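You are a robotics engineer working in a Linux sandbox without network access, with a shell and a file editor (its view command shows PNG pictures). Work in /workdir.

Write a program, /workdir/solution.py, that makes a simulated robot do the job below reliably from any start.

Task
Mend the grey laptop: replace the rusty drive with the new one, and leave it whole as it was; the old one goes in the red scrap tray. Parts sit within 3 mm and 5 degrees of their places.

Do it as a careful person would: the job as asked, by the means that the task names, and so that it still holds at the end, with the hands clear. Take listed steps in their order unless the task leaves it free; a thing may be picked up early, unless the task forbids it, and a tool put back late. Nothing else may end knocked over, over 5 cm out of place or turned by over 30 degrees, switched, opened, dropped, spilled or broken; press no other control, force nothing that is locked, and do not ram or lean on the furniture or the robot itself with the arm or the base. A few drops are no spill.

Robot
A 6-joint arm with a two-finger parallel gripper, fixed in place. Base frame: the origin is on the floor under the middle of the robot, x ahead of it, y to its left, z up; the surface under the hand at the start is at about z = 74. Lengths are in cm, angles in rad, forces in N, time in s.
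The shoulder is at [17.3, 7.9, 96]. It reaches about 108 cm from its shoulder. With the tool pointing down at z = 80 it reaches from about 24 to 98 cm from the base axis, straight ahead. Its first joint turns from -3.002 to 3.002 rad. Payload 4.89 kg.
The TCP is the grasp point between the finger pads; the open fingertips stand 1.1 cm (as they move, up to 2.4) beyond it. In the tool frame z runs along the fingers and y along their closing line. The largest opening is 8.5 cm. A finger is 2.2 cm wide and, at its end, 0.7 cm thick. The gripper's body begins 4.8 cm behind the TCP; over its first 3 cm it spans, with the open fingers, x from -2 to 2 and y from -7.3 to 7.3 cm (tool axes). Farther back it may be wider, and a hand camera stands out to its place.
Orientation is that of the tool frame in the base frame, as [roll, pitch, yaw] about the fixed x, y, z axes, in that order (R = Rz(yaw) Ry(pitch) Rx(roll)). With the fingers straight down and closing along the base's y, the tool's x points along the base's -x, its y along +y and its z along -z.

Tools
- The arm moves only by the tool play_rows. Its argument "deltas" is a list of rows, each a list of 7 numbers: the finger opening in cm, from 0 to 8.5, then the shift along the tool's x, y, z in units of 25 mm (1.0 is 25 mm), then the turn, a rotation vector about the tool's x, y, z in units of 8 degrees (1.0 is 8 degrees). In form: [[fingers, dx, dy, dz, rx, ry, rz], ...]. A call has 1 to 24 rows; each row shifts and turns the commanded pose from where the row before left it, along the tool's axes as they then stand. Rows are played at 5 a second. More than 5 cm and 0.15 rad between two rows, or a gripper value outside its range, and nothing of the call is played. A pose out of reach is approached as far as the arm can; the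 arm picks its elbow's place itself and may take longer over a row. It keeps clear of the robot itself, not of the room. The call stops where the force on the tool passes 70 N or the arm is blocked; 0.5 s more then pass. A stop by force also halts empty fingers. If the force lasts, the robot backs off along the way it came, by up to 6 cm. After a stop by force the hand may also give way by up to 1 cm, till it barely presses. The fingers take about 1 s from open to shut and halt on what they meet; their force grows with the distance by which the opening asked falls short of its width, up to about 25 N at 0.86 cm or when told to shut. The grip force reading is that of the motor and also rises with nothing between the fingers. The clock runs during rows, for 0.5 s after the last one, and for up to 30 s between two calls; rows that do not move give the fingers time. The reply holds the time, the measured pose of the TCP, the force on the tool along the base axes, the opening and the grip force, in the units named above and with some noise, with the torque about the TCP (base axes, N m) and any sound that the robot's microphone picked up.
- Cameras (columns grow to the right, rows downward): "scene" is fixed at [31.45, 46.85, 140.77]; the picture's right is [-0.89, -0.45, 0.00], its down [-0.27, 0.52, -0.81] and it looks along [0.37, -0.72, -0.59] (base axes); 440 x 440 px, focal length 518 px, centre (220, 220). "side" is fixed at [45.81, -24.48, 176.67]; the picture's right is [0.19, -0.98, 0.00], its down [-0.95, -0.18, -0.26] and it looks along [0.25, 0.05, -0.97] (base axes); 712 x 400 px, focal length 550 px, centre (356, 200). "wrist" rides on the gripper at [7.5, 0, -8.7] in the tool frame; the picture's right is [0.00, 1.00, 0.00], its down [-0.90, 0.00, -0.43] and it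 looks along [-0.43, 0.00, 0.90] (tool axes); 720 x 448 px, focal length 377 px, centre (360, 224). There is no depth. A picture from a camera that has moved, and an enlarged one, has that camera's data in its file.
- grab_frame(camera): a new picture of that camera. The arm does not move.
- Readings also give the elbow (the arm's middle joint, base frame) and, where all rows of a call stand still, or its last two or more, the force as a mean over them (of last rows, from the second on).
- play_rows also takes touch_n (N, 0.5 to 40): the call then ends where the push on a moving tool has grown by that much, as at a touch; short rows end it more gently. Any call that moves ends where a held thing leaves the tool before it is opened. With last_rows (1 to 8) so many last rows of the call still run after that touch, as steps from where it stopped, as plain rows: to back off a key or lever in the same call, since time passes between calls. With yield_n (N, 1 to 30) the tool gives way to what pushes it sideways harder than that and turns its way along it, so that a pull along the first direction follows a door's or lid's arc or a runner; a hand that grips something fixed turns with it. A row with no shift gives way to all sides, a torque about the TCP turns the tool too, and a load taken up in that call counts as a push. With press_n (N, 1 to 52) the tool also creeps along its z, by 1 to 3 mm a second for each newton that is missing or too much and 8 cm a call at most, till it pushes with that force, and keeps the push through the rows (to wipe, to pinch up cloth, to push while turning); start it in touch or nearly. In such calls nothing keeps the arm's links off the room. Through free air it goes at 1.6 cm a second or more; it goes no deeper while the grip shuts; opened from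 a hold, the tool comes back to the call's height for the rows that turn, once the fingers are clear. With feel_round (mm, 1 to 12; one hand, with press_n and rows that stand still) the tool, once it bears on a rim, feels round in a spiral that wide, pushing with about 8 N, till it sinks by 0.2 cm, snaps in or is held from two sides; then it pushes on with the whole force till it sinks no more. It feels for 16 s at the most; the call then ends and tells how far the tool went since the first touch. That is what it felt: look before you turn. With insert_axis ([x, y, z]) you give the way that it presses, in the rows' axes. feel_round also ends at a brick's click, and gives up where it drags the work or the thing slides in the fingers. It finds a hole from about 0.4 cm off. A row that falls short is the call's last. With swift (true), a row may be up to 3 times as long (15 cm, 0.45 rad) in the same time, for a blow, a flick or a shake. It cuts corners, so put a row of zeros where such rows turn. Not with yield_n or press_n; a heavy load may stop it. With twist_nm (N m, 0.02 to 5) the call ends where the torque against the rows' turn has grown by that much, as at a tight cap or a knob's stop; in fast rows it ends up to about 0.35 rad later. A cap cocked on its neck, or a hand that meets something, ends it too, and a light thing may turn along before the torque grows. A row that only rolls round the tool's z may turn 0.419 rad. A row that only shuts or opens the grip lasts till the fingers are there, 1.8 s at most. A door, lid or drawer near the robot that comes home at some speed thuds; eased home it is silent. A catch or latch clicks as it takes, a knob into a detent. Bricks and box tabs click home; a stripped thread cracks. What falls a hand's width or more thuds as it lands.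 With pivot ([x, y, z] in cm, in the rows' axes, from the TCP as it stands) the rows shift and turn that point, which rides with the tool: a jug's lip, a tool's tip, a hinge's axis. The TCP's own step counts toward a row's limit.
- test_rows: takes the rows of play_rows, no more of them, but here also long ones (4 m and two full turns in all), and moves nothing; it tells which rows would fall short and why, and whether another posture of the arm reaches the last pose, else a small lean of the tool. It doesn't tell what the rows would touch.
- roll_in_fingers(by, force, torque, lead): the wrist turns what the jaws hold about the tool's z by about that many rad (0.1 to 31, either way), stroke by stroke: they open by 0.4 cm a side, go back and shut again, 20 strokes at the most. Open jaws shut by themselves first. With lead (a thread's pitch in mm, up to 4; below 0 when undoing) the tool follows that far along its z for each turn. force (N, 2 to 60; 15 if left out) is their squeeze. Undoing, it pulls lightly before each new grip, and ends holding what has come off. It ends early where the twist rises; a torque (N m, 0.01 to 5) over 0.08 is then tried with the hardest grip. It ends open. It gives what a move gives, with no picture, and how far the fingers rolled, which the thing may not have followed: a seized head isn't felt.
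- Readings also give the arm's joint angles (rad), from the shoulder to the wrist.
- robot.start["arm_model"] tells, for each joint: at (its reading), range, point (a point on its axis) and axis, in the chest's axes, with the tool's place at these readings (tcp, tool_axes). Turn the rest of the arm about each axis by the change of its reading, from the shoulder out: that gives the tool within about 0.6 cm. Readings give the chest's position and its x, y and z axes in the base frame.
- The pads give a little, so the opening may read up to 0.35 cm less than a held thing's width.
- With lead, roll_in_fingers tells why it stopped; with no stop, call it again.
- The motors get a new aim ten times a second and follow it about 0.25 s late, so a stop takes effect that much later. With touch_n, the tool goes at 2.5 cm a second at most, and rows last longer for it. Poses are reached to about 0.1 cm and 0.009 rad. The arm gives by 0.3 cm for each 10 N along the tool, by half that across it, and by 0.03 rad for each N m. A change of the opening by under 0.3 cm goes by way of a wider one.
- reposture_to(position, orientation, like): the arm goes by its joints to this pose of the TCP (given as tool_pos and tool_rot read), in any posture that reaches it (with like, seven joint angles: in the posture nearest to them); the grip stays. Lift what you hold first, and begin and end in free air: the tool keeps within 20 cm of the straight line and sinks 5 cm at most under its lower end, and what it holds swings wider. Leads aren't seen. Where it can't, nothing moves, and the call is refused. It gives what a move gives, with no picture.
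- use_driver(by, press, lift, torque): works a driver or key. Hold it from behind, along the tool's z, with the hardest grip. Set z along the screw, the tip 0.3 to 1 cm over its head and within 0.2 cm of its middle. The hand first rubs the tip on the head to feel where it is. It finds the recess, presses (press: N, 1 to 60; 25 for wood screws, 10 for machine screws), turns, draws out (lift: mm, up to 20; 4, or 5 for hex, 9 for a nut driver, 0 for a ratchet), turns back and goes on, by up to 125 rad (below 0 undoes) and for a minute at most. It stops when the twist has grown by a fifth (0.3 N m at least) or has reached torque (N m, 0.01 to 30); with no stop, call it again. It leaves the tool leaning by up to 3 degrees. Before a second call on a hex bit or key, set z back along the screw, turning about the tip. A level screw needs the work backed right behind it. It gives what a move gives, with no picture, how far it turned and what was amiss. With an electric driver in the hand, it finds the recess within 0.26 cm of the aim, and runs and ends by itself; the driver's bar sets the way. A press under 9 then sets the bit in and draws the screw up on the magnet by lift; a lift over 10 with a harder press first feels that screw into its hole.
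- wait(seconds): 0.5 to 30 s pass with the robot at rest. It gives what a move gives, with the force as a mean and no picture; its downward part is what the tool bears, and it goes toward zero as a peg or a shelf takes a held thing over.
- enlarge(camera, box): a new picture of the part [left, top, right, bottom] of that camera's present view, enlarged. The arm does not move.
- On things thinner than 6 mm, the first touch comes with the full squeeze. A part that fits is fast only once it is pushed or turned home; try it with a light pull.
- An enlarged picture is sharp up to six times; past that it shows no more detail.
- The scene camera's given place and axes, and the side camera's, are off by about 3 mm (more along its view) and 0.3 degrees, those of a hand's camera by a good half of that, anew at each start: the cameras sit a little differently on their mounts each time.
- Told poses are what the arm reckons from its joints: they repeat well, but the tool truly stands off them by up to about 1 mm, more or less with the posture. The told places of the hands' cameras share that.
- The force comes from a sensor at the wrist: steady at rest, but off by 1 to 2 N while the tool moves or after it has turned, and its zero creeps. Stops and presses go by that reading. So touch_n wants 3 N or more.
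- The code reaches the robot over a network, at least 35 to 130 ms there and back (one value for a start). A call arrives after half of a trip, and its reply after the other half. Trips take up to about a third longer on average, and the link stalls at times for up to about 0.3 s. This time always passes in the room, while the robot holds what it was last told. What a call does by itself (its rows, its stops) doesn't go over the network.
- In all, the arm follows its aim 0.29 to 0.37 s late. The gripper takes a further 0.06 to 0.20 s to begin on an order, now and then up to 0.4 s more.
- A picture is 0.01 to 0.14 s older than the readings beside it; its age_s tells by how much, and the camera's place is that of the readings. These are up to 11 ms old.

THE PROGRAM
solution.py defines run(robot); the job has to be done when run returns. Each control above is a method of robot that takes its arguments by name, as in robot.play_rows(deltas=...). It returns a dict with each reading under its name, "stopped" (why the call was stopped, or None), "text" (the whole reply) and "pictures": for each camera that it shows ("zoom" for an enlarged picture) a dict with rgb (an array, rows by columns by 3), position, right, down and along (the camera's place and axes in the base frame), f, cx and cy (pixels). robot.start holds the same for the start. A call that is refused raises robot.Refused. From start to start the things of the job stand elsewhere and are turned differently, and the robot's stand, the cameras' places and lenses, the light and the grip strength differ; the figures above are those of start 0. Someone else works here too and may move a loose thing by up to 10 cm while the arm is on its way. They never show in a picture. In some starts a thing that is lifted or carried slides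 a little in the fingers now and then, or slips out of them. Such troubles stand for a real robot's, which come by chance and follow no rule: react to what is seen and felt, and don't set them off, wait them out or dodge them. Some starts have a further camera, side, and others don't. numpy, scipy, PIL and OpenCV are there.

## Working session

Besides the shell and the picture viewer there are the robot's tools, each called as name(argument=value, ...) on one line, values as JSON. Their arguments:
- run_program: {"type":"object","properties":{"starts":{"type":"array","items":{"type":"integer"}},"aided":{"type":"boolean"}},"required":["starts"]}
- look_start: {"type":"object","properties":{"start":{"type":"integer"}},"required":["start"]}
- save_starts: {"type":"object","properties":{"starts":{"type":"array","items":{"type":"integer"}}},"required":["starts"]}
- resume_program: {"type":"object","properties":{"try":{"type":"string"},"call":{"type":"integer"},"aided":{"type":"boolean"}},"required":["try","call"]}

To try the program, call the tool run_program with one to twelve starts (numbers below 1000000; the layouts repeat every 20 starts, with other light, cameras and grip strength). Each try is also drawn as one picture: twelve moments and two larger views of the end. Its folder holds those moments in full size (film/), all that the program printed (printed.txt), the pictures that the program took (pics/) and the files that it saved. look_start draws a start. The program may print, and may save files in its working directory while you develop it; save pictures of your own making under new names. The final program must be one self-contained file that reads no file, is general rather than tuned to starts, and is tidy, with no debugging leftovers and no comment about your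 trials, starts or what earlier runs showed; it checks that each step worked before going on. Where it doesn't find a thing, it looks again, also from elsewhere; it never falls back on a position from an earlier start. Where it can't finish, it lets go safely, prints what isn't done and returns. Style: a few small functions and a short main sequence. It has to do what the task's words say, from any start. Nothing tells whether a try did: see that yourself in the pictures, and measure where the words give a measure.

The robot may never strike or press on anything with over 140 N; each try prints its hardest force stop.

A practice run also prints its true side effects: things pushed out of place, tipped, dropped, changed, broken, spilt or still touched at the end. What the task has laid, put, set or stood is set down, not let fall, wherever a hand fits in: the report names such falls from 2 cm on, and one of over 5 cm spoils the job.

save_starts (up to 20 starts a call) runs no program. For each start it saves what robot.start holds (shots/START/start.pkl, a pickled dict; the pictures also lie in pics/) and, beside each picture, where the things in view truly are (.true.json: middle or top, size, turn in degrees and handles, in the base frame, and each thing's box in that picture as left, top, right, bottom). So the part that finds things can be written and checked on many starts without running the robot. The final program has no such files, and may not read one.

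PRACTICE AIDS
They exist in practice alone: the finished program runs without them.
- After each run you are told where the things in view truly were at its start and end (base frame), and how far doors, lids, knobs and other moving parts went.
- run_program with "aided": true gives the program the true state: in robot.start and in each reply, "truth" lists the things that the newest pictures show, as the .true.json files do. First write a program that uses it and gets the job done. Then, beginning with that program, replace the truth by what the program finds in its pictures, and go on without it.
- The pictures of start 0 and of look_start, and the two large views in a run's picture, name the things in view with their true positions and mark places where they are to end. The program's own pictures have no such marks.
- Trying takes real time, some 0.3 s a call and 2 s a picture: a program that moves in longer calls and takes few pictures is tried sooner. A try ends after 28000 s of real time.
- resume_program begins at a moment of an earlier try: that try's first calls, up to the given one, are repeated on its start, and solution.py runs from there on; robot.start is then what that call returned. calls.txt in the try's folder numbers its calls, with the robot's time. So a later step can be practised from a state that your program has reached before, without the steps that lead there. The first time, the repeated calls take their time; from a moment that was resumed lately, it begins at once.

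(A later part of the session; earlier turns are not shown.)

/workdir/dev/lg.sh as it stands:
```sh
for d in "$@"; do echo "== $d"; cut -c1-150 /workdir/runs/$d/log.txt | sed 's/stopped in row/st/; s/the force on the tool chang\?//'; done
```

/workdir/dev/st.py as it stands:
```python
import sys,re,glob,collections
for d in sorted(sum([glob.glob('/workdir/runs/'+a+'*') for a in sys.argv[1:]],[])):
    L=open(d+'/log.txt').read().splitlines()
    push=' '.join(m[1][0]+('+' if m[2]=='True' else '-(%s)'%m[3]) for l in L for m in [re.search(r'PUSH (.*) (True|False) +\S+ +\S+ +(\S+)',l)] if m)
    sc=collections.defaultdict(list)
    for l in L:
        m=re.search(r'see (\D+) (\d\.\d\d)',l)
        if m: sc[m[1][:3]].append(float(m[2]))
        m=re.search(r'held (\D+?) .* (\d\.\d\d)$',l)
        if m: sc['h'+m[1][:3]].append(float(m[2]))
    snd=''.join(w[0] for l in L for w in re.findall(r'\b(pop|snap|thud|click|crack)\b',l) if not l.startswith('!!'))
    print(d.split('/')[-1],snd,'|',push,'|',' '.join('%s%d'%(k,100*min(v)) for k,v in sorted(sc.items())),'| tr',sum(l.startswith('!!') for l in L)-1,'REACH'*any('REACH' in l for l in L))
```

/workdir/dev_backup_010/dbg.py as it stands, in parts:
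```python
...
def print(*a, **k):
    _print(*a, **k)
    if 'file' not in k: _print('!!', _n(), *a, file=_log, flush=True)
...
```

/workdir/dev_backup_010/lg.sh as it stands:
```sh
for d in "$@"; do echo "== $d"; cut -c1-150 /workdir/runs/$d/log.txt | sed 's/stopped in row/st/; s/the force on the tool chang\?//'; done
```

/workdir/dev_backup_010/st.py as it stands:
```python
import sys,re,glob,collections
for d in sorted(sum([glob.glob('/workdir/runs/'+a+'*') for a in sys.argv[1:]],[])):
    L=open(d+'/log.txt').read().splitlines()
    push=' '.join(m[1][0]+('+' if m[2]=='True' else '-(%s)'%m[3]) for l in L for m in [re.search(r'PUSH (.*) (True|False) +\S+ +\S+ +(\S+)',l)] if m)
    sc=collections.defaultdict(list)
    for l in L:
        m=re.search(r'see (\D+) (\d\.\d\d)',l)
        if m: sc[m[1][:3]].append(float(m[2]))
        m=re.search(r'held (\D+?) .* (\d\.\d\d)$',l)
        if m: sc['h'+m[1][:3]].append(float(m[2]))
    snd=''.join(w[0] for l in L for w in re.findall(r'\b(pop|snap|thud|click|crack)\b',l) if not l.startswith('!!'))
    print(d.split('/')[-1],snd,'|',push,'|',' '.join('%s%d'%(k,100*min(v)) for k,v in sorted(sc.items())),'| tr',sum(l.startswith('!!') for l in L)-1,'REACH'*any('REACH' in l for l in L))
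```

View /workdir/dev/v.png

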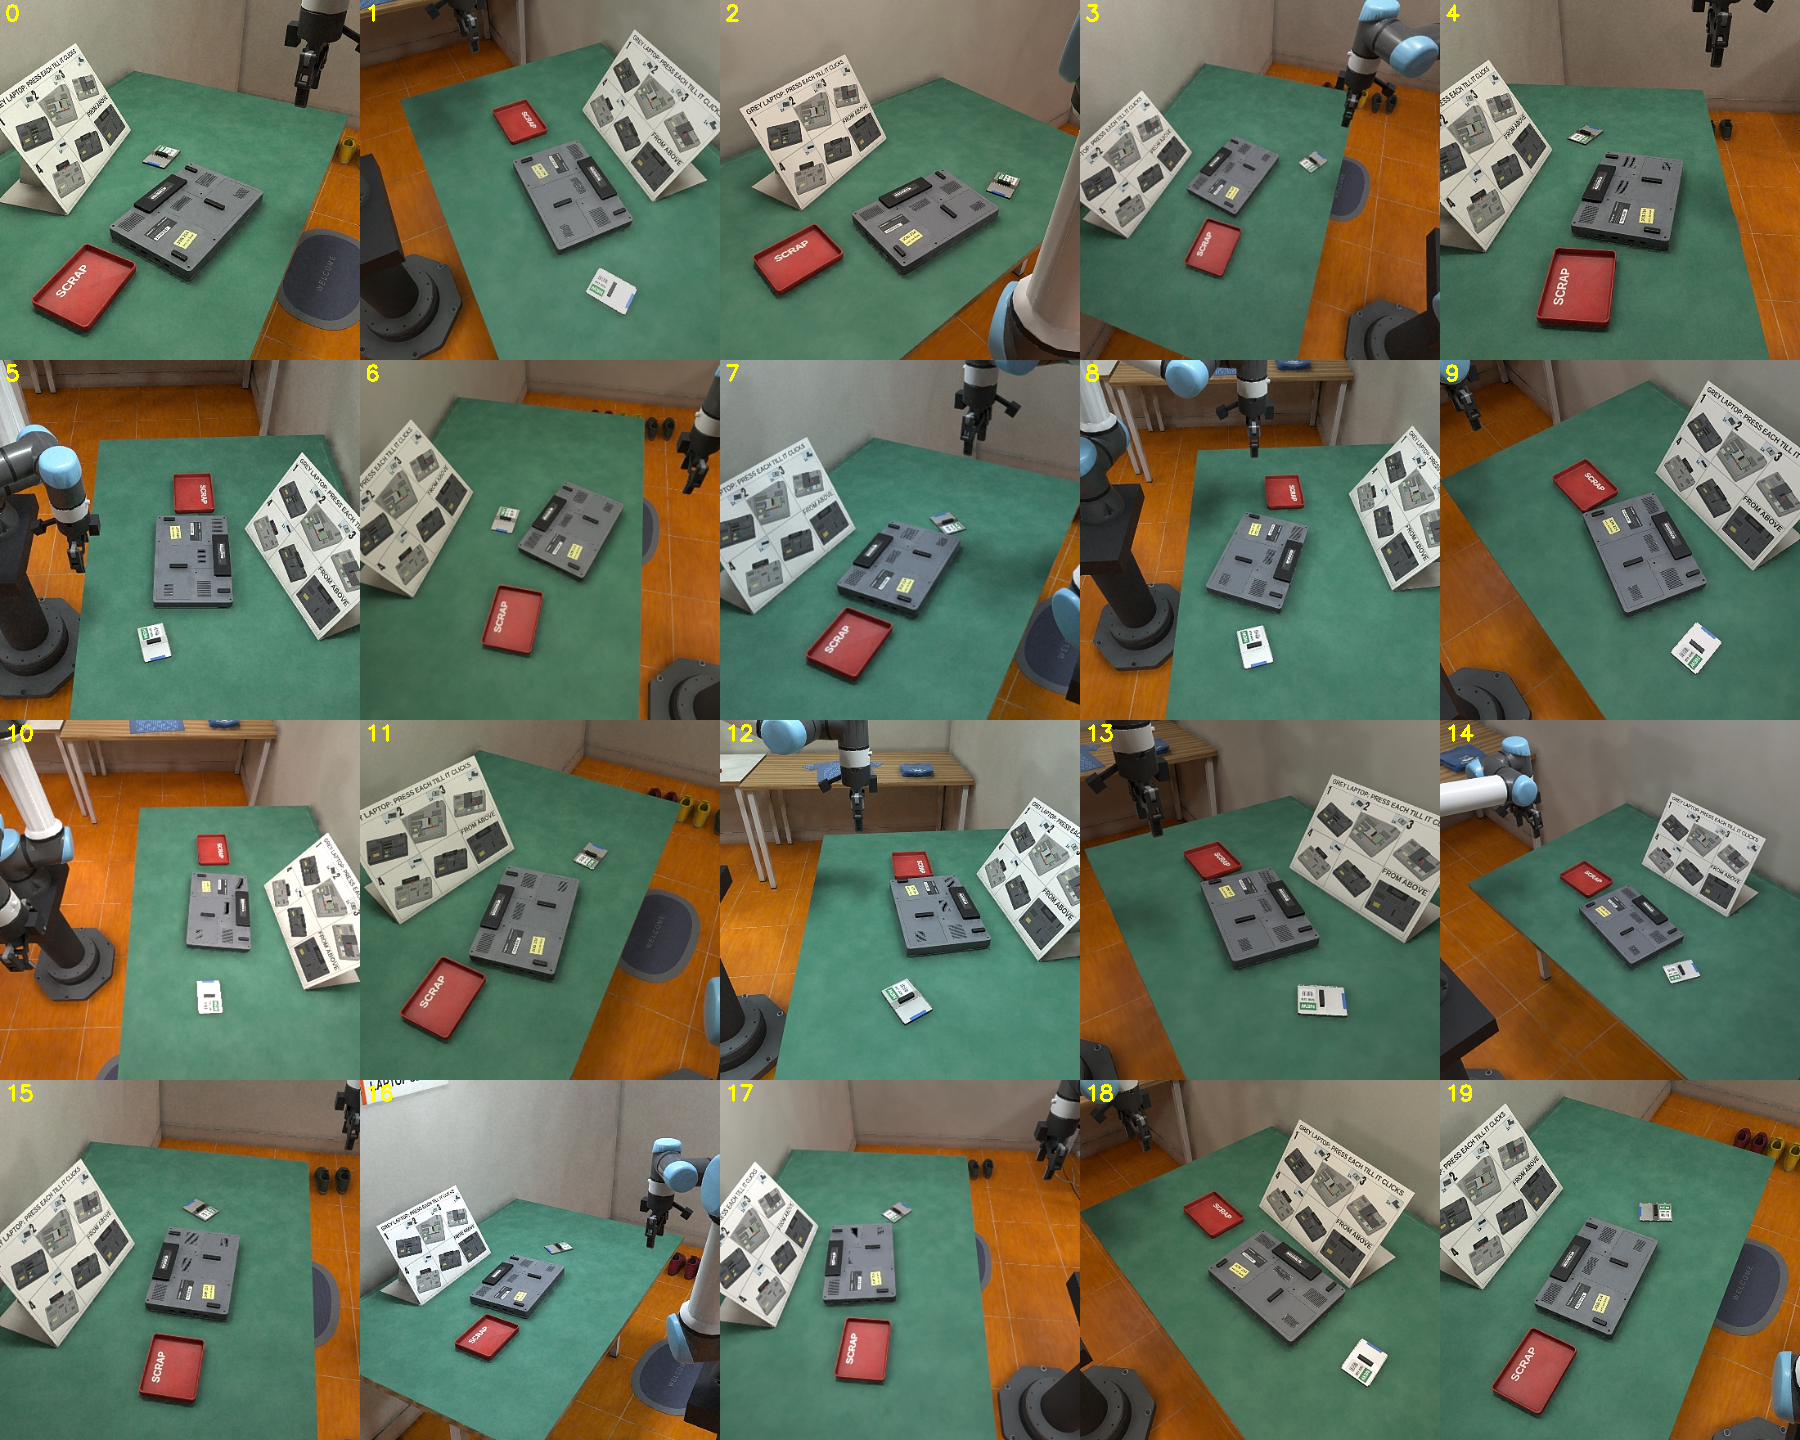

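run_program(starts=[37,39,40,42,43,46,48,49,53,56,58,71])

```text
start 37: the program ran to its end; ended at 259 s after 144 calls; force stops 0; side effects: none; picture: runs/011_start37/film.png
truly, at the start (base frame, cm): grey laptop middle [83.2, -24.3, 76.1], turned -82.0 degrees; new drive middle [73.4, -50.7, 74.9], turned 51.0 degrees; grey bay cover middle [82.1, -30.0, 77.6], turned -82.0 degrees; slim battery middle [91.5, -23.1, 77.3], turned -82.0 degrees; rusty drive middle [79.1, -33.7, 76.1], turned -82.0 degrees; scrap top [77.3, 6.0, 74.4], turned -90.0 degrees
truly, at the end (base frame, cm): grey laptop middle [83.2, -24.3, 76.1], turned -82.0 degrees; new drive middle [79.1, -33.7, 76.1], turned -82.0 degrees; grey bay cover middle [82.1, -29.9, 77.6], turned -82.0 degrees; slim battery middle [91.5, -23.1, 77.3], turned -82.0 degrees; rusty drive middle [77.4, 5.9, 75.3], turned -90.0 degrees; scrap top [77.3, 6.0, 74.4], turned -90.0 degrees; small memory module middle [87.4, -23.9, 75.6], turned -82.0 degrees; small memory module middle [84.0, -24.4, 75.6], turned -82.0 degrees; leaflet middle [112.5, -20.0, 87.3], turned -93.0 degrees; red scrap tray middle [77.3, 6.0, 75.1], turned -90.0 degrees
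The laptop is mended and the rusty drive is in the scrap tray.

start 39: the program ran to its end; ended at 294 s after 168 calls; force stops 0; side effects: none; picture: runs/011_start39/film.png
truly, at the start (base frame, cm): grey laptop middle [71.4, -14.0, 76.1], turned -88.0 degrees; new drive middle [66.5, -42.0, 74.9], turned -155.0 degrees; grey bay cover middle [69.7, -19.5, 77.6], turned -88.0 degrees; slim battery middle [79.7, -13.8, 77.3], turned -88.0 degrees; rusty drive middle [66.2, -22.9, 76.1], turned -88.0 degrees; scrap top [72.3, 16.0, 74.4], turned -90.0 degrees; small memory module middle [75.6, -14.1, 75.6], turned -88.0 degrees
truly, at the end (base frame, cm): grey laptop middle [71.3, -14.0, 76.1], turned -89.0 degrees; new drive middle [66.2, -22.9, 76.1], turned -89.0 degrees; grey bay cover middle [69.6, -19.5, 77.6], turned -89.0 degrees; slim battery middle [79.8, -13.7, 77.3], turned -88.0 degrees; rusty drive middle [72.4, 16.0, 75.3], turned -90.0 degrees; scrap top [72.3, 16.0, 74.4], turned -90.0 degrees; small memory module middle [75.6, -14.1, 75.6], turned -89.0 degrees; small memory module middle [72.1, -14.2, 75.6], turned -89.0 degrees; leaflet middle [106.8, -17.4, 87.3], turned -90.0 degrees; red scrap tray middle [72.3, 16.0, 75.1], turned -90.0 degrees
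Trying again, as the fingers met something on the way to the battery.
The laptop is mended and the rusty drive is in the scrap tray.

start 40: the program ran to its end; ended at 260 s after 151 calls; force stops 0; side effects: none; picture: runs/011_start40/film.png
truly, at the start (base frame, cm): grey laptop middle [63.4, -21.9, 76.1], turned -99.0 degrees; new drive middle [82.0, -41.8, 74.9], turned -90.0 degrees; grey bay cover middle [60.7, -27.0, 77.6], turned -99.0 degrees; slim battery middle [71.7, -23.2, 77.3], turned -99.0 degrees; rusty drive middle [56.8, -29.7, 76.1], turned -99.0 degrees; scrap top [72.3, 6.0, 74.4], turned -90.0 degrees; small memory module middle [64.2, -22.2, 75.6], turned -99.0 degrees; small memory module middle [67.6, -22.8, 75.6], turned -99.0 degrees
truly, at the end (base frame, cm): grey laptop middle [63.4, -21.8, 76.1], turned -99.0 degrees; new drive middle [56.7, -29.7, 76.1], turned -99.0 degrees; grey bay cover middle [60.7, -27.0, 77.6], turned -99.0 degrees; slim battery middle [71.7, -23.2, 77.3], turned -99.0 degrees; rusty drive middle [72.3, 5.9, 75.3], turned -90.0 degrees; scrap top [72.3, 6.0, 74.4], turned -90.0 degrees; small memory module middle [67.5, -22.8, 75.6], turned -99.0 degrees; small memory module middle [64.1, -22.2, 75.6], turned -99.0 degrees; leaflet middle [103.1, -28.0, 87.3], turned -78.0 degrees; red scrap tray middle [72.3, 6.0, 75.1], turned -90.0 degrees
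The laptop is mended and the rusty drive is in the scrap tray.

start 42: the program ran to its end; ended at 315 s after 183 calls; force stops 0; side effects: none; picture: runs/011_start42/film.png
truly, at the start (base frame, cm): grey laptop middle [63.1, -16.0, 76.1], turned -93.0 degrees; new drive middle [58.6, -42.9, 74.9], turned -71.0 degrees; grey bay cover middle [61.0, -21.4, 77.6], turned -93.0 degrees; slim battery middle [71.5, -16.5, 77.3], turned -93.0 degrees; rusty drive middle [57.3, -24.5, 76.1], turned -93.0 degrees; scrap top [72.3, 16.0, 74.4], turned -90.0 degrees
truly, at the end (base frame, cm): grey laptop middle [63.1, -16.0, 76.1], turned -93.0 degrees; new drive middle [57.3, -24.5, 76.1], turned -93.0 degrees; grey bay cover middle [60.9, -21.4, 77.6], turned -93.0 degrees; slim battery middle [71.5, -16.5, 77.3], turned -93.0 degrees; rusty drive middle [72.4, 16.1, 75.3], turned -90.0 degrees; scrap top [72.3, 16.0, 74.4], turned -90.0 degrees; small memory module middle [67.3, -16.5, 75.6], turned -93.0 degrees; small memory module middle [63.9, -16.3, 75.6], turned -93.0 degrees; leaflet middle [102.6, -10.0, 87.3], turned -72.0 degrees; red scrap tray middle [72.3, 16.0, 75.1], turned -90.0 degrees
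Trying again, as the rusty drive slipped out of the fingers.
Trying again, as the new drive slipped out of the fingers.
The laptop is mended and the rusty drive is in the scrap tray.

start 43: the program ran to its end; ended at 280 s after 149 calls; force stops 0; side effects: none; picture: runs/011_start43/film.png
truly, at the start (base frame, cm): grey laptop middle [87.3, -24.1, 76.1], turned -102.0 degrees; new drive middle [60.0, -40.9, 74.9], turned 59.0 degrees; grey bay cover middle [84.3, -29.1, 77.6], turned -102.0 degrees; slim battery middle [95.5, -25.8, 77.3], turned -102.0 degrees; rusty drive middle [80.2, -31.6, 76.1], turned -102.0 degrees; scrap top [82.3, 6.0, 74.4], turned -90.0 degrees
truly, at the end (base frame, cm): grey laptop middle [84.8, -23.4, 76.1], turned -103.0 degrees; new drive middle [77.6, -30.8, 76.1], turned -103.0 degrees; grey bay cover middle [81.8, -28.4, 77.6], turned -103.0 degrees; slim battery middle [93.0, -25.3, 77.3], turned -103.0 degrees; rusty drive middle [82.4, 6.0, 75.3], turned -90.0 degrees; scrap top [82.3, 6.0, 74.4], turned -90.0 degrees; small memory module middle [88.9, -24.6, 75.6], turned -103.0 degrees; small memory module middle [85.5, -23.9, 75.6], turned -103.0 degrees; leaflet middle [119.3, -8.9, 87.3], turned -93.0 degrees; red scrap tray middle [82.3, 6.0, 75.1], turned -90.0 degrees
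The laptop is mended and the rusty drive is in the scrap tray.

start 46: the program ran to its end; ended at 252 s after 146 calls; force stops 0; side effects: none; picture: runs/011_start46/film.png
truly, at the start (base frame, cm): grey laptop middle [66.1, -31.9, 76.1], turned -109.0 degrees; new drive middle [88.1, -31.7, 74.9], turned -92.0 degrees; grey bay cover middle [62.6, -36.5, 77.6], turned -109.0 degrees; slim battery middle [74.0, -34.6, 77.3], turned -109.0 degrees; scrap top [77.3, 1.0, 74.4], turned -90.0 degrees; red scrap tray middle [77.3, 1.0, 75.1], turned -90.0 degrees; small memory module middle [70.0, -33.5, 75.6], turned -109.0 degrees
truly, at the end (base frame, cm): grey laptop middle [66.0, -31.9, 76.1], turned -109.0 degrees; new drive middle [58.1, -38.5, 76.1], turned -109.0 degrees; grey bay cover middle [62.5, -36.5, 77.6], turned -109.0 degrees; slim battery middle [74.0, -34.6, 77.3], turned -109.0 degrees; rusty drive middle [77.4, 1.0, 75.3], turned -90.0 degrees; scrap top [77.3, 1.0, 74.4], turned -90.0 degrees; small memory module middle [70.0, -33.5, 75.6], turned -109.0 degrees; small memory module middle [66.7, -32.4, 75.6], turned -109.0 degrees; red scrap tray middle [77.3, 1.0, 75.1], turned -90.0 degrees; leaflet middle [114.0, -21.4, 87.3], turned -95.0 degrees
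The laptop is mended and the rusty drive is in the scrap tray.

start 48: the program ran to its end; ended at 300 s after 167 calls; force stops 0; side effects: none; picture: runs/011_start48/film.png
truly, at the start (base frame, cm): grey laptop middle [57.3, -19.6, 76.1], turned -112.0 degrees; new drive middle [54.0, -46.9, 74.9], turned 101.0 degrees; grey bay cover middle [53.5, -24.0, 77.6], turned -112.0 degrees; slim battery middle [65.1, -22.8, 77.3], turned -112.0 degrees; rusty drive middle [49.0, -25.8, 76.1], turned -112.0 degrees; scrap top [67.3, 11.0, 74.4], turned -90.0 degrees; small memory module middle [57.9, -20.1, 75.6], turned -112.0 degrees; small memory module middle [61.1, -21.4, 75.6], turned -112.0 degrees
truly, at the end (base frame, cm): grey laptop middle [57.3, -19.6, 76.1], turned -112.0 degrees; new drive middle [49.0, -25.7, 76.1], turned -112.0 degrees; grey bay cover middle [53.5, -24.0, 77.6], turned -112.0 degrees; slim battery middle [65.0, -22.7, 77.3], turned -112.0 degrees; rusty drive middle [67.4, 11.0, 75.3], turned -90.0 degrees; scrap top [67.3, 11.0, 74.4], turned -90.0 degrees; small memory module middle [61.1, -21.4, 75.6], turned -112.0 degrees; small memory module middle [57.9, -20.1, 75.6], turned -112.0 degrees; red scrap tray middle [67.3, 11.0, 75.1], turned -90.0 degrees; leaflet middle [102.0, -11.2, 87.3], turned -87.0 degrees
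Trying again, as the battery slipped out of the fingers.
The laptop is mended and the rusty drive is in the scrap tray.

start 49: the program ran to its end; ended at 263 s after 146 calls; force stops 0; side effects: none; picture: runs/011_start49/film.png
truly, at the start (base frame, cm): grey laptop middle [70.8, -12.2, 76.1], turned -106.0 degrees; new drive middle [64.0, -40.0, 74.9], turned -171.0 degrees; grey bay cover middle [67.5, -17.0, 77.6], turned -106.0 degrees; slim battery middle [78.8, -14.6, 77.3], turned -106.0 degrees; rusty drive middle [63.2, -19.1, 76.1], turned -106.0 degrees; scrap top [72.3, 16.0, 74.4], turned -90.0 degrees
truly, at the end (base frame, cm): grey laptop middle [70.7, -12.2, 76.1], turned -107.0 degrees; new drive middle [63.1, -19.1, 76.1], turned -107.0 degrees; grey bay cover middle [67.4, -16.9, 77.6], turned -107.0 degrees; slim battery middle [78.8, -14.6, 77.3], turned -107.0 degrees; rusty drive middle [72.4, 16.0, 75.3], turned -90.0 degrees; scrap top [72.3, 16.0, 74.4], turned -90.0 degrees; small memory module middle [74.8, -13.6, 75.6], turned -107.0 degrees; small memory module middle [71.4, -12.7, 75.6], turned -107.0 degrees; leaflet middle [100.9, -14.4, 87.3], turned -94.0 degrees; red scrap tray middle [72.3, 16.0, 75.1], turned -90.0 degrees
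The laptop is mended and the rusty drive is in the scrap tray.

start 53: the program ran to its end; ended at 269 s after 153 calls; force stops 0; side effects: none; picture: runs/011_start53/film.png
truly, at the start (base frame, cm): grey laptop middle [71.2, -23.2, 76.1], turned -101.0 degrees; new drive middle [69.3, -53.7, 74.9], turned 145.0 degrees; grey bay cover middle [68.4, -28.3, 77.6], turned -101.0 degrees; slim battery middle [79.4, -24.7, 77.3], turned -101.0 degrees; rusty drive middle [64.3, -30.8, 76.1], turned -101.0 degrees; scrap top [72.3, 6.0, 74.4], turned -90.0 degrees
truly, at the end (base frame, cm): grey laptop middle [71.2, -23.2, 76.1], turned -101.0 degrees; new drive middle [64.3, -30.8, 76.1], turned -101.0 degrees; grey bay cover middle [68.4, -28.2, 77.6], turned -101.0 degrees; slim battery middle [79.5, -24.7, 77.3], turned -101.0 degrees; rusty drive middle [72.4, 6.0, 75.3], turned -90.0 degrees; scrap top [72.3, 6.0, 74.4], turned -90.0 degrees; small memory module middle [75.3, -24.2, 75.6], turned -101.0 degrees; small memory module middle [71.9, -23.6, 75.6], turned -101.0 degrees; leaflet middle [103.9, -28.8, 87.3], turned -83.0 degrees; red scrap tray middle [72.3, 6.0, 75.1], turned -90.0 degrees
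The laptop is mended and the rusty drive is in the scrap tray.

start 56: the program ran to its end; ended at 223 s after 128 calls; force stops 0; side effects: none; picture: runs/011_start56/film.png
truly, at the start (base frame, cm): grey laptop middle [84.2, -18.5, 76.1], turned -86.0 degrees; new drive middle [85.6, -51.6, 74.9], turned -124.0 degrees; grey bay cover middle [82.8, -24.1, 77.6], turned -86.0 degrees; slim battery middle [92.6, -17.9, 77.3], turned -86.0 degrees; rusty drive middle [79.6, -27.7, 76.1], turned -86.0 degrees; scrap top [77.3, 11.0, 74.4], turned -90.0 degrees; red scrap tray middle [77.3, 11.0, 75.1], turned -90.0 degrees; small memory module middle [88.5, -18.4, 75.6], turned -86.0 degrees
truly, at the end (base frame, cm): grey laptop middle [84.2, -18.5, 76.1], turned -86.0 degrees; new drive middle [79.5, -27.7, 76.1], turned -85.0 degrees; grey bay cover middle [82.8, -24.1, 77.6], turned -86.0 degrees; slim battery middle [92.6, -17.9, 77.3], turned -86.0 degrees; rusty drive middle [77.4, 11.0, 75.3], turned -90.0 degrees; scrap top [77.3, 11.0, 74.4], turned -90.0 degrees; small memory module middle [88.5, -18.4, 75.6], turned -86.0 degrees; small memory module middle [85.0, -18.7, 75.6], turned -86.0 degrees; leaflet middle [116.6, -13.2, 87.3], turned -89.0 degrees; red scrap tray middle [77.3, 11.0, 75.1], turned -90.0 degrees
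The laptop is mended and the rusty drive is in the scrap tray.

start 58: the program ran to its end; ended at 329 s after 175 calls; force stops 0; side effects: none; picture: runs/011_start58/film.png
truly, at the start (base frame, cm): grey laptop middle [64.5, -32.9, 76.1], turned -85.0 degrees; new drive middle [66.1, -63.6, 74.9], turned -169.0 degrees; grey bay cover middle [63.2, -38.5, 77.6], turned -85.0 degrees; slim battery middle [72.9, -32.2, 77.3], turned -85.0 degrees; rusty drive middle [59.9, -42.1, 76.1], turned -85.0 degrees; scrap top [67.3, 1.0, 74.4], turned -90.0 degrees
truly, at the end (base frame, cm): grey laptop middle [64.5, -32.9, 76.1], turned -85.0 degrees; new drive middle [59.9, -42.1, 76.1], turned -85.0 degrees; grey bay cover middle [63.1, -38.5, 77.6], turned -85.0 degrees; slim battery middle [72.9, -32.2, 77.3], turned -85.0 degrees; rusty drive middle [67.4, 1.0, 75.3], turned -90.0 degrees; scrap top [67.3, 1.0, 74.4], turned -90.0 degrees; small memory module middle [68.8, -32.8, 75.6], turned -85.0 degrees; small memory module middle [65.3, -33.1, 75.6], turned -85.0 degrees; leaflet middle [90.2, -26.4, 87.3], turned -93.0 degrees; red scrap tray middle [67.3, 1.0, 75.1], turned -90.0 degrees
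Trying again, as the battery slipped out of the fingers.
Trying again, as the rusty drive slipped out of the fingers.
The laptop is mended and the rusty drive is in the scrap tray.

start 71: the program ran to its end; ended at 341 s after 184 calls; force stops 0; side effects: none; picture: runs/011_start71/film.png
truly, at the start (base frame, cm): grey laptop middle [70.0, -12.7, 76.1], turned -79.0 degrees; new drive middle [63.6, -43.6, 74.9], turned 81.0 degrees; grey bay cover middle [69.2, -18.4, 77.6], turned -79.0 degrees; slim battery middle [78.2, -11.1, 77.3], turned -79.0 degrees; rusty drive middle [66.4, -22.3, 76.1], turned -79.0 degrees; scrap top [77.3, 16.0, 74.4], turned -90.0 degrees; small memory module middle [74.2, -12.1, 75.6], turned -79.0 degrees; red scrap tray middle [77.3, 16.0, 75.1], turned -90.0 degrees
truly, at the end (base frame, cm): grey laptop middle [69.9, -12.6, 76.1], turned -79.0 degrees; new drive middle [66.3, -22.3, 76.1], turned -79.0 degrees; grey bay cover middle [69.2, -18.4, 77.6], turned -79.0 degrees; slim battery middle [78.2, -11.1, 77.3], turned -79.0 degrees; rusty drive middle [77.4, 16.0, 75.3], turned -90.0 degrees; scrap top [77.3, 16.0, 74.4], turned -90.0 degrees; small memory module middle [74.2, -12.1, 75.6], turned -79.0 degrees; small memory module middle [70.8, -12.7, 75.6], turned -79.0 degrees; leaflet middle [102.6, -19.3, 87.3], turned -109.0 degrees; red scrap tray middle [77.3, 16.0, 75.1], turned -90.0 degrees
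Trying again, as the rusty drive slipped out of the fingers.
The laptop is mended and the rusty drive is in the scrap tray.
```

```bash
cd /workdir/dev; python3 st.py 011; for d in /workdir/runs/011*; do grep "PUSH battery" $d/log.txt | awk -v d=${d##*_} '{print d,$0}'; done; bash lg.sh 011_start39 | grep -B8 -A14 '!!.*Trying'; for s in 42 48 58 71; do bash lg.sh 011_start$s | grep -B4 -A8 '!!.*Trying'; echo; done
```

```text
011_start37 pppsss | n+ c+ b+ | bat88 cov69 hbat73 hcov65 hnew82 hrus73 lap85 new76 rus81 scr79 | tr 0 
011_start39 pppsss | n+ c+ b+ | bat88 cov65 hbat73 hcov68 hnew80 hrus75 lap85 new75 rus81 scr93 | tr 1 
011_start40 pppsss | n+ c+ b+ | bat88 cov66 hbat82 hcov66 hnew81 hrus76 lap91 new93 rus81 scr85 | tr 0 
011_start42 pppsss | n+ c+ b-(10.7) b+ | bat88 cov69 hbat73 hcov73 hnew79 hrus67 lap82 new88 rus86 scr75 | tr 2 
011_start43 pppsss | n+ c+ b+ | bat88 cov69 hbat86 hcov73 hnew83 hrus80 lap86 new92 rus80 scr80 | tr 0 
011_start46 pppsss | n+ c+ b+ | bat88 cov68 hbat73 hcov77 hnew85 hrus78 lap85 new92 rus80 scr89 | tr 0 
011_start48 pppsss | n+ c+ b+ | bat84 cov69 hbat73 hcov73 hnew81 hrus75 lap85 new92 rus81 scr81 | tr 1 
011_start49 pppsss | n+ c+ b+ | bat88 cov64 hbat74 hcov68 hnew80 hrus78 lap86 new90 rus81 scr86 | tr 0 
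011_start53 pppsss | n+ c+ b+ | bat79 cov71 hbat73 hcov69 hnew79 hrus76 lap82 new90 rus83 scr88 | tr 0 
011_start56 pppsss | n+ c+ b+ | bat88 cov69 hbat73 hcov71 hnew72 hrus75 lap86 new93 rus81 scr85 | tr 0 
011_start58 pppsss | n+ c+ b+ | bat73 cov69 hbat88 hcov73 hnew81 hrus79 lap88 new91 rus80 scr87 | tr 2 
011_start71 pppsss | n+ c+ b-(3.4) b-(9.7) b+ | bat90 cov67 hbat88 hcov72 hnew83 hrus76 lap89 new91 rus81 scr87 | tr 1 
start37    #139 t252 PUSH battery True  -0.1   0.2  -0.1   0.9  -5.1   0.8
start39    #163 t286 PUSH battery True   0.1   0.1  -0.3   5.7  -2.5  -0.8
start40    #146 t253 PUSH battery True   0.3   0.0  -0.5   3.1  -0.7   1.8
start42    #167 t288 PUSH battery False  -0.1  -0.1  10.7  -2.9  -3.6  -0.1
start42    #178 t307 PUSH battery True   0.2   0.2  -0.1   2.3  -3.0   1.1
start43    #144 t272 PUSH battery True   0.1  -0.0  -0.2   1.6  -0.4  -0.1
start46    #141 t245 PUSH battery True  -0.1   0.7   0.0   5.2  -2.7  -1.0
start48    #162 t293 PUSH battery True   0.2   0.5   0.1   3.2  -4.2  -0.8
start49    #141 t256 PUSH battery True  -0.2   0.6   0.2   4.5  -1.6  -0.2
start53    #148 t261 PUSH battery True   0.1   0.1  -0.1   3.4  -3.5   0.2
start56    #123 t216 PUSH battery True   0.3   0.0   0.2   0.8  -1.4  -0.2
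start58    #170 t321 PUSH battery True   0.0  -0.1  -0.3  -0.8   2.7   0.4
start71    #158 t294 PUSH battery False   0.1   0.8   3.4   5.1   0.6  -0.6
start71    #171 t316 PUSH battery False  -0.2   0.3   9.7  -3.0  -0.1   0.7
start71    #179 t334 PUSH battery True  -0.2  -0.3   0.7  -2.2  -4.0   1.5
   #114 t202 [67.47, -17.99, 79.91] F [-2.7, 1.1, 8.4] gap 1.2 None  
   #115 t203 PUSH cover True   0.1  -0.1  -0.1  -0.7   3.6  -0.9
   #119 t208 see cover 0.65 [ 67.44 -17.97  77.08] h-88.8 t0.3
#119 t208 install battery
   #121 t210 see laptop 0.98 [ 71.33 -13.88  73.99] h-88.6 t0.1
#121 t210 pick battery
   #123 t214 see battery 0.88 [ 50.32 -13.82  73.98] h-88.5 t0.1
   #125 t219 [50.33, -13.83, 77.75] F [-0.4, 0.3, 0.5] gap 6.92 st 13:   
!! #125 t219 Trying again, as the fingers met something on the way to the battery.
#125 t219 free_hand
#127 t222 install battery
   #130 t228 see laptop 0.98 [ 71.34 -13.86  73.98] h-88.5 t0.1
#130 t228 pick battery
   #132 t232 see battery 0.88 [46.17 -9.17 74.01] h-88.7 t0.3
   #134 t234 see battery 0.88 [46.13 -9.15 73.98] h-88.7 t0.0
   #140 t247 held battery   0.4   0.9  -0.2   7.0  -0.4  -2.8 0.73
   #142 t251 held battery   0.0   0.6  -0.2   7.3   0.6  -3.3 0.73
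   #142 t251 see laptop 0.89 [ 71.29 -13.87  73.99] h-88.6 t0.2
   #159 t277 aligned in 17   0.1   0.2  -0.4   7.9  -1.4   4.2
   #160 t280 [79.78, -13.64, 80.07] F [0.7, -0.2, -2.1] gap 4.88 st 12:   
   #161 t283 [79.8, -13.66, 79.79] F [-4.0, 1.2, 9.6] gap 4.88 None  
   #162 t285 [79.76, -13.66, 79.55] F [-6.0, 1.6, 14.9] gap 4.88 None snap 
   #163 t286 PUSH battery True   0.1   0.1  -0.3   5.7  -2.5  -0.8
   #53 t98 see rusty drive 0.90 [ 57.43 -24.52  75.14] h-93.3 t1.2
   #57 t107 [57.34, -24.54, 80.08] F [0.3, 0.0, -1.7] gap 1.01 None pop 
   #59 t109 held rusty drive  -0.3   0.7  -1.5   7.4   3.8  -1.2 0.78
   #60 t111 [62.35, -11.01, 82.33] F [0.4, 0.7, -0.7] gap 0.0 st 8: the held thing left the too  
!! #60 t111 Trying again, as the rusty drive slipped out of the fingers.
#60 t111 free_hand
#62 t114 scrap rusty drive
   #64 t117 see scrap tray 0.93 [72.46 16.04 73.92] h-90.1 t0.1
#64 t117 pick rusty drive
   #66 t120 see rusty drive 0.88 [ 58.29 -20.53  75.86] h-95.9 t8.4
   #68 t122 see rusty drive 0.92 [ 58.3  -20.56  75.82] h-95.8 t8.6
   #74 t133 held rusty drive  -0.0  -1.0  -0.2  -7.3   2.7  -0.4 0.67
   #77 t139 held rusty drive   0.1  -0.7  -0.2  -1.0  -2.6  -1.5 0.79
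--
#86 t154 pick new drive
   #88 t157 see new drive 0.92 [ 58.73 -42.96  73.94] h-70.8 t0.6
   #94 t169 held new drive   0.4   0.7  -1.0  11.4   7.6  -1.4 0.88
   #95 t171 [57.53, -26.75, 82.45] F [0.1, 1.1, 1.1] gap 0.0 st 9: the held thing left the too  
!! #95 t171 Trying again, as the new drive slipped out of the fingers.
#95 t171 free_hand
#97 t174 install new drive
   #99 t176 see laptop 0.92 [ 63.16 -15.98  73.95] h-93.2 t0.2
#99 t176 pick new drive
   #101 t178 see new drive 0.90 [ 57.67 -28.72  76.58] h-89.3 t16.7
   #103 t180 see new drive 0.88 [ 57.67 -28.71  76.64] h-89.5 t16.9
   #109 t191 held new drive  -0.5   0.4  -1.5   1.0   5.8  -1.8 0.81
   #112 t195 held new drive  -0.6   0.2  -1.5   5.5   9.7  -2.8 0.79

   #16 t25 see battery 0.88 [ 65.15 -22.85  76.16] h-111.9 t0.1
   #20 t35 [65.17, -22.87, 81.09] F [-0.4, 0.1, -1.8] gap 4.88 None pop 
   #22 t37 held battery   0.3   1.5  -1.0   4.3  -3.8   2.4 0.73
   #23 t39 [53.52, -6.42, 82.3] F [0.2, -0.4, 0.0] gap 0.0 st 10: the held thing left the to  
!! #23 t39 Trying again, as the battery slipped out of the fingers.
#23 t39 free_hand
#25 t43 take_off battery
   free [45.45  5.1  73.93] h-111.9 t0.0
#28 t46 pick battery
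   #30 t50 see battery 0.88 [ 62.52 -14.82  74.84] h62.9 t7.8
   #31 t56 [62.28, -14.47, 84.44] F [-2.4, -12.5, -1.1] gap 6.92 None  
   #32 t57 [62.62, -14.8, 84.35] F [-2.9, -13.5, -1.4] gap 6.92 None  
   #33 t57 see battery 0.84 [ 60.11 -15.68  77.22] h-113.0 t0.1

   #14 t27 see battery 0.79 [ 72.81 -32.18  76.08] h-85.0 t0.1
   #18 t39 [72.87, -32.24, 81.04] F [-0.5, 0.2, -3.1] gap 4.89 None pop 
   #20 t40 held battery  -1.1  -1.0  -1.4   4.6  -0.3   1.1 0.88
   #21 t43 [56.35, -34.17, 82.31] F [-0.8, -0.4, 0.3] gap 0.0 st 9: the held thing left the too  
!! #21 t43 Trying again, as the battery slipped out of the fingers.
#21 t43 free_hand
#23 t46 take_off battery
   free [ 44.4  -35.85  73.87] h-85.0 t0.0
#26 t50 pick battery
   #28 t55 see battery 0.73 [ 68.54 -29.93  75.18] h95.7 t3.5
   #29 t62 [68.04, -30.06, 84.61] F [-8.1, 9.4, 7.5] gap 6.89 None  
   #30 t64 [68.59, -29.9, 84.55] F [-7.6, 10.2, 7.5] gap 6.89 None  
   #31 t64 see battery 0.88 [ 67.05 -32.85  77.15] h-84.2 t0.3
--
#68 t135 pick rusty drive
   #70 t138 see rusty drive 0.91 [ 59.87 -42.14  75.05] h-85.0 t0.7
   #74 t148 [59.91, -42.12, 79.93] F [0.7, 0.1, -1.6] gap 0.99 None pop 
   #75 t150 [59.9, -42.11, 82.18] F [0.9, 0.4, -0.5] gap 0.0 st 6: the held thing left the too  
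!! #75 t150 Trying again, as the rusty drive slipped out of the fingers.
#75 t150 free_hand
#77 t153 scrap rusty drive
   #79 t157 see scrap tray 0.93 [67.21  0.99 73.87] h-89.8 t0.2
#79 t157 pick rusty drive
   #81 t161 see rusty drive 0.94 [ 59.86 -42.07  75.14] h-84.7 t0.6
   #83 t162 see rusty drive 0.93 [ 59.87 -42.08  75.14] h-84.8 t0.7
   #89 t174 held rusty drive   0.2   0.2  -0.0  10.4   1.1  -0.0 0.79
   #91 t179 held rusty drive   0.4   0.2  -0.1  12.1   0.6  -0.1 0.79

   #52 t97 see rusty drive 0.91 [ 66.24 -22.3   75.1 ] h-79.3 t0.8
   #56 t107 [66.22, -22.29, 79.98] F [-0.6, -0.1, -2.2] gap 0.99 None pop 
   #58 t109 held rusty drive  -0.2   0.6  -1.1   3.9   8.5  -0.8 0.77
   #59 t112 [70.72, -6.3, 82.31] F [-0.5, 0.5, -0.8] gap 0.0 st 9: the held thing left the too  
!! #59 t112 Trying again, as the rusty drive slipped out of the fingers.
#59 t112 free_hand
#61 t115 scrap rusty drive
   #63 t118 see scrap tray 0.93 [77.15 16.01 73.91] h-90.0 t0.1
#63 t118 pick rusty drive
   #65 t121 see rusty drive 0.88 [ 67.87 -16.17  76.49] h-85.2 t14.2
   #67 t123 see rusty drive 0.88 [ 67.9  -16.16  76.48] h-85.5 t14.8
   #73 t134 held rusty drive  -0.2   0.1   0.6  11.2   3.9  -1.9 0.76
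   #76 t141 held rusty drive   0.4  -0.0  -0.1  13.7   2.6  -2.3 0.80
```

```bash
cd /workdir/runs/011_start58 && ls . film pics | head -80; sed -n 24,36p calls.txt | cut -c1-400; cd /workdir/dev; bash lg.sh 011_start58 | sed -n 8,36p; bash lg.sh 011_start71 | tail -32; grep -h " F " /workdir/runs/01[01]*/log.txt | python3 -c "
import sys,re,numpy as np
for l in sys.stdin:
    m=re.search(r'\[(.*?)\] F \[(.*?)\]',l); p,f=[np.array(x.split(','),float) for x in m.groups()]
    if np.hypot(*f[:2])>7.5: print(l.rstrip())"
```

```text
.:
calls.txt
film
film.png
log.txt
pics
printed.txt
shots.pkl
solution.py

film:
00_0s.png
01_14s.png
02_40s.png
03_55s.png
04_85s.png
05_100s.png
06_127s.png
07_153s.png
08_194s.png
09_229s.png
10_288s.png
11_329s.png

pics:
000_scene.json
000_scene.png
000_side.json
000_side.png
000_wrist.json
000_wrist.png
001_scene.json
001_scene.png
004_wrist.json
004_wrist.png
006_wrist.json
006_wrist.png
009_wrist.json
009_wrist.png
011_wrist.json
011_wrist.png
012_scene.json
012_scene.png
014_wrist.json
014_wrist.png
017_wrist.json
017_wrist.png
025_wrist.json
025_wrist.png
030_scene.json
030_scene.png
032_wrist.json
032_wrist.png
035_wrist.json
035_wrist.png
039_wrist.json
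039_wrist.png
043_wrist.json
043_wrist.png
049_wrist.json
049_wrist.png
052_wrist.json
052_wrist.png
058_scene.json
058_scene.png
062_wrist.json
062_wrist.png
064_wrist.json
064_wrist.png
072_wrist.json
072_wrist.png
075_wrist.json
075_wrist.png
083_wrist.json
083_wrist.png
086_wrist.json
086_wrist.png
088_wrist.json
088_wrist.png
099_wrist.json
24 46.1 s grab_frame
25 50.5 s play_rows
26 50.6 s grab_frame
27 55.0 s play_rows
28 55.2 s grab_frame
29 62.5 s play_rows
30 63.9 s play_rows
31 64.0 s grab_frame
32 70.0 s play_rows
33 71.5 s play_rows
34 71.6 s grab_frame
35 73.6 s play_rows
36 77.2 s play_rows
   free [ 44.4  -35.5   73.87] h-85.0 t0.0
#12 t23 pick battery
   #14 t27 see battery 0.79 [ 72.81 -32.18  76.08] h-85.0 t0.1
   #18 t39 [72.87, -32.24, 81.04] F [-0.5, 0.2, -3.1] gap 4.89 None pop 
   #20 t40 held battery  -1.1  -1.0  -1.4   4.6  -0.3   1.1 0.88
   #21 t43 [56.35, -34.17, 82.31] F [-0.8, -0.4, 0.3] gap 0.0 st 9: the held thing left the too  
!! #21 t43 Trying again, as the battery slipped out of the fingers.
#21 t43 free_hand
#23 t46 take_off battery
   free [ 44.4  -35.85  73.87] h-85.0 t0.0
#26 t50 pick battery
   #28 t55 see battery 0.73 [ 68.54 -29.93  75.18] h95.7 t3.5
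   #29 t62 [68.04, -30.06, 84.61] F [-8.1, 9.4, 7.5] gap 6.89 None  
   #30 t64 [68.59, -29.9, 84.55] F [-7.6, 10.2, 7.5] gap 6.89 None  
   #31 t64 see battery 0.88 [ 67.05 -32.85  77.15] h-84.2 t0.3
   #34 t72 see battery 0.88 [ 67.06 -32.75  77.16] h-84.3 t0.9
   #39 t82 held battery  -0.1  -0.9  -0.7   1.8   5.6   2.0 0.90
   #41 t85 held battery  -0.1  -0.7  -0.7   2.3   5.9   2.8 0.92
   #43 t91 [44.52, -35.86, 77.43] F [-0.2, 0.3, -2.5] gap 4.89 st 9:   
#45 t94 take_off cover
   free [47.55 14.9  73.87] h-85.0 t0.0
#49 t100 pick cover
   #51 t104 see cover 0.69 [ 60.71 -37.22  76.97] h-84.9 t0.1
   #55 t113 [60.71, -37.27, 81.31] F [0.4, 0.0, -0.9] gap 1.2 None pop 
   #57 t115 held cover   0.2   0.3  -0.8  -6.1  -0.4   3.7 0.73
   #59 t120 held cover   0.2   0.7  -1.1  -5.9  -1.9   4.1 0.90
   #61 t126 [47.48, 14.83, 76.82] F [0.7, -0.3, -0.1] gap 1.2 st 8:   
#63 t129 draw_nearer
#63 t129 scrap rusty drive
   #120 t224 held cover  -0.5   0.1  -0.4  -3.8  -0.5   0.3 0.90
   #122 t230 held cover  -0.4  -0.3  -3.5 -45.1   4.7   0.2 0.72
   #122 t230 see laptop 0.91 [ 69.68 -12.64  73.96] h-79.2 t0.2
   #131 t243 aligned in 9   0.2  -0.1  -0.0  -3.0  -1.9   0.2
   #132 t246 [66.38, -17.36, 80.2] F [1.1, -0.3, -2.7] gap 1.2 st 9:  snap 
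   #134 t249 PUSH cover True   0.1  -0.3   0.3  -1.0  -0.9   0.3
   #138 t254 see cover 0.67 [ 66.51 -17.31  77.05] h-79.3 t0.2
#138 t254 install battery
   #140 t256 see laptop 0.98 [ 69.7  -12.65  73.93] h-79.4 t0.1
#140 t256 pick battery
   #142 t260 see battery 0.92 [ 53.23 -26.85  73.95] h-79.2 t0.6
   #148 t273 held battery  -0.4  -1.5  -1.2  -4.7   0.9   2.7 0.88
   #150 t277 held battery  -0.1  -1.4  -0.9  -8.5   0.6   1.4 0.88
   #150 t277 see laptop 0.91 [ 69.66 -12.69  73.93] h-79.2 t0.6
   #155 t287 aligned in 5  -0.3   0.2   0.2   2.1   0.6  -0.6
   #156 t290 [78.29, -11.06, 80.34] F [0.3, -0.4, -3.5] gap 4.89 st 11:   
   #157 t293 [78.27, -11.08, 80.0] F [-4.7, 1.2, 12.4] gap 4.89 None  
   #158 t294 PUSH battery False   0.1   0.8   3.4   5.1   0.6  -0.6
   #161 t299 held battery  -0.4  -1.7  -0.8 -11.6  -0.1   0.5 0.88
   #161 t299 see laptop 0.91 [ 69.7  -12.65  74.  ] h-79.4 t0.2
   #170 t314 aligned in 9   0.0   0.1  -0.2  -3.0  -0.1   0.7
   #171 t316 [78.27, -11.08, 80.67] F [-0.1, -0.1, -2.4] gap 4.89 st 8:   
   #171 t316 PUSH battery False  -0.2   0.3   9.7  -3.0  -0.1   0.7
   #174 t320 held battery  -0.4  -1.5  -1.0 -12.9   1.1   0.5 0.88
   #174 t320 see laptop 0.91 [ 69.62 -12.63  74.  ] h-79.4 t1.3
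   #175 t325 aligned in 1   0.0  -0.2  -0.1   0.8  -4.0   1.5
   #176 t328 [78.2, -11.06, 80.22] F [0.7, 0.1, -3.0] gap 4.89 st 12:   
   #177 t330 [78.22, -11.06, 79.89] F [-5.4, 1.2, 11.3] gap 4.89 None  
   #178 t332 [78.2, -11.09, 79.69] F [-4.4, 1.3, 14.7] gap 4.89 None snap 
   #179 t334 PUSH battery True  -0.2  -0.3   0.7  -2.2  -4.0   1.5
   #183 t338 see battery 0.92 [ 78.07 -11.12  76.18] h-79.3 t0.3
!! #183 t338 The laptop is mended and the rusty drive is in the scrap tray.
   #129 t235 [66.71, -23.69, 79.58] F [-5.9, 5.0, 15.4] gap 4.88 None snap
   #4 t11 [67.7, -19.47, 90.09] F [-1.1, 7.9, -0.7] gap 8.52 None
   #13 t26 [79.43, -24.65, 85.68] F [0.8, -8.2, 0.6] gap 6.91 None
   #15 t28 [79.48, -24.54, 83.59] F [0.9, -8.9, 1.5] gap 6.91 None
   #29 t56 [51.88, 7.91, 110.15] F [-0.2, 8.2, -1.0] gap 8.52 None
   #31 t60 [66.42, -26.27, 85.88] F [-2.2, 9.9, -1.1] gap 3.17 None
   #33 t62 [66.41, -26.27, 83.93] F [-1.0, 9.1, -1.3] gap 3.17 None
   #67 t126 [69.25, -54.21, 83.37] F [-1.4, 11.8, -2.1] gap 3.04 None
   #69 t127 [69.4, -53.72, 81.47] F [-1.7, 11.5, -1.6] gap 3.04 None
   #75 t141 [64.39, -30.81, 82.45] F [2.3, -10.7, 0.5] gap 1.0 None
   #77 t144 [64.25, -30.89, 79.97] F [1.7, -9.3, 0.3] gap 1.0 None
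   #78 t145 [64.03, -30.85, 80.16] F [2.3, -9.8, -0.1] gap 1.0 None
   #79 t146 [64.29, -30.93, 79.98] F [1.7, -9.3, 0.2] gap 1.0 None
   #80 t148 [64.45, -30.75, 80.14] F [2.1, -10.0, -0.1] gap 1.0 None
   #81 t149 [64.21, -30.88, 79.94] F [2.0, -9.6, -0.2] gap 1.0 None
   #116 t208 [50.74, -21.19, 83.46] F [2.0, -9.3, 0.8] gap 6.91 None
   #118 t210 [50.72, -21.18, 81.35] F [2.0, -9.6, 1.2] gap 6.91 None
   #53 t106 [74.57, -21.24, 78.65] F [9.2, -1.7, -0.6] gap 1.29 None
   #31 t56 [62.28, -14.47, 84.44] F [-2.4, -12.5, -1.1] gap 6.92 None
   #32 t57 [62.62, -14.8, 84.35] F [-2.9, -13.5, -1.4] gap 6.92 None
   #92 t172 [53.89, -45.71, 83.42] F [-1.8, -8.5, -0.7] gap 3.0 None
   #94 t174 [54.07, -47.02, 83.37] F [-0.9, -8.6, -1.1] gap 3.0 None
   #96 t176 [54.04, -47.04, 81.36] F [-1.9, -8.9, -1.3] gap 2.96 None
   #29 t62 [68.04, -30.06, 84.61] F [-8.1, 9.4, 7.5] gap 6.89 None
   #30 t64 [68.59, -29.9, 84.55] F [-7.6, 10.2, 7.5] gap 6.89 None
```

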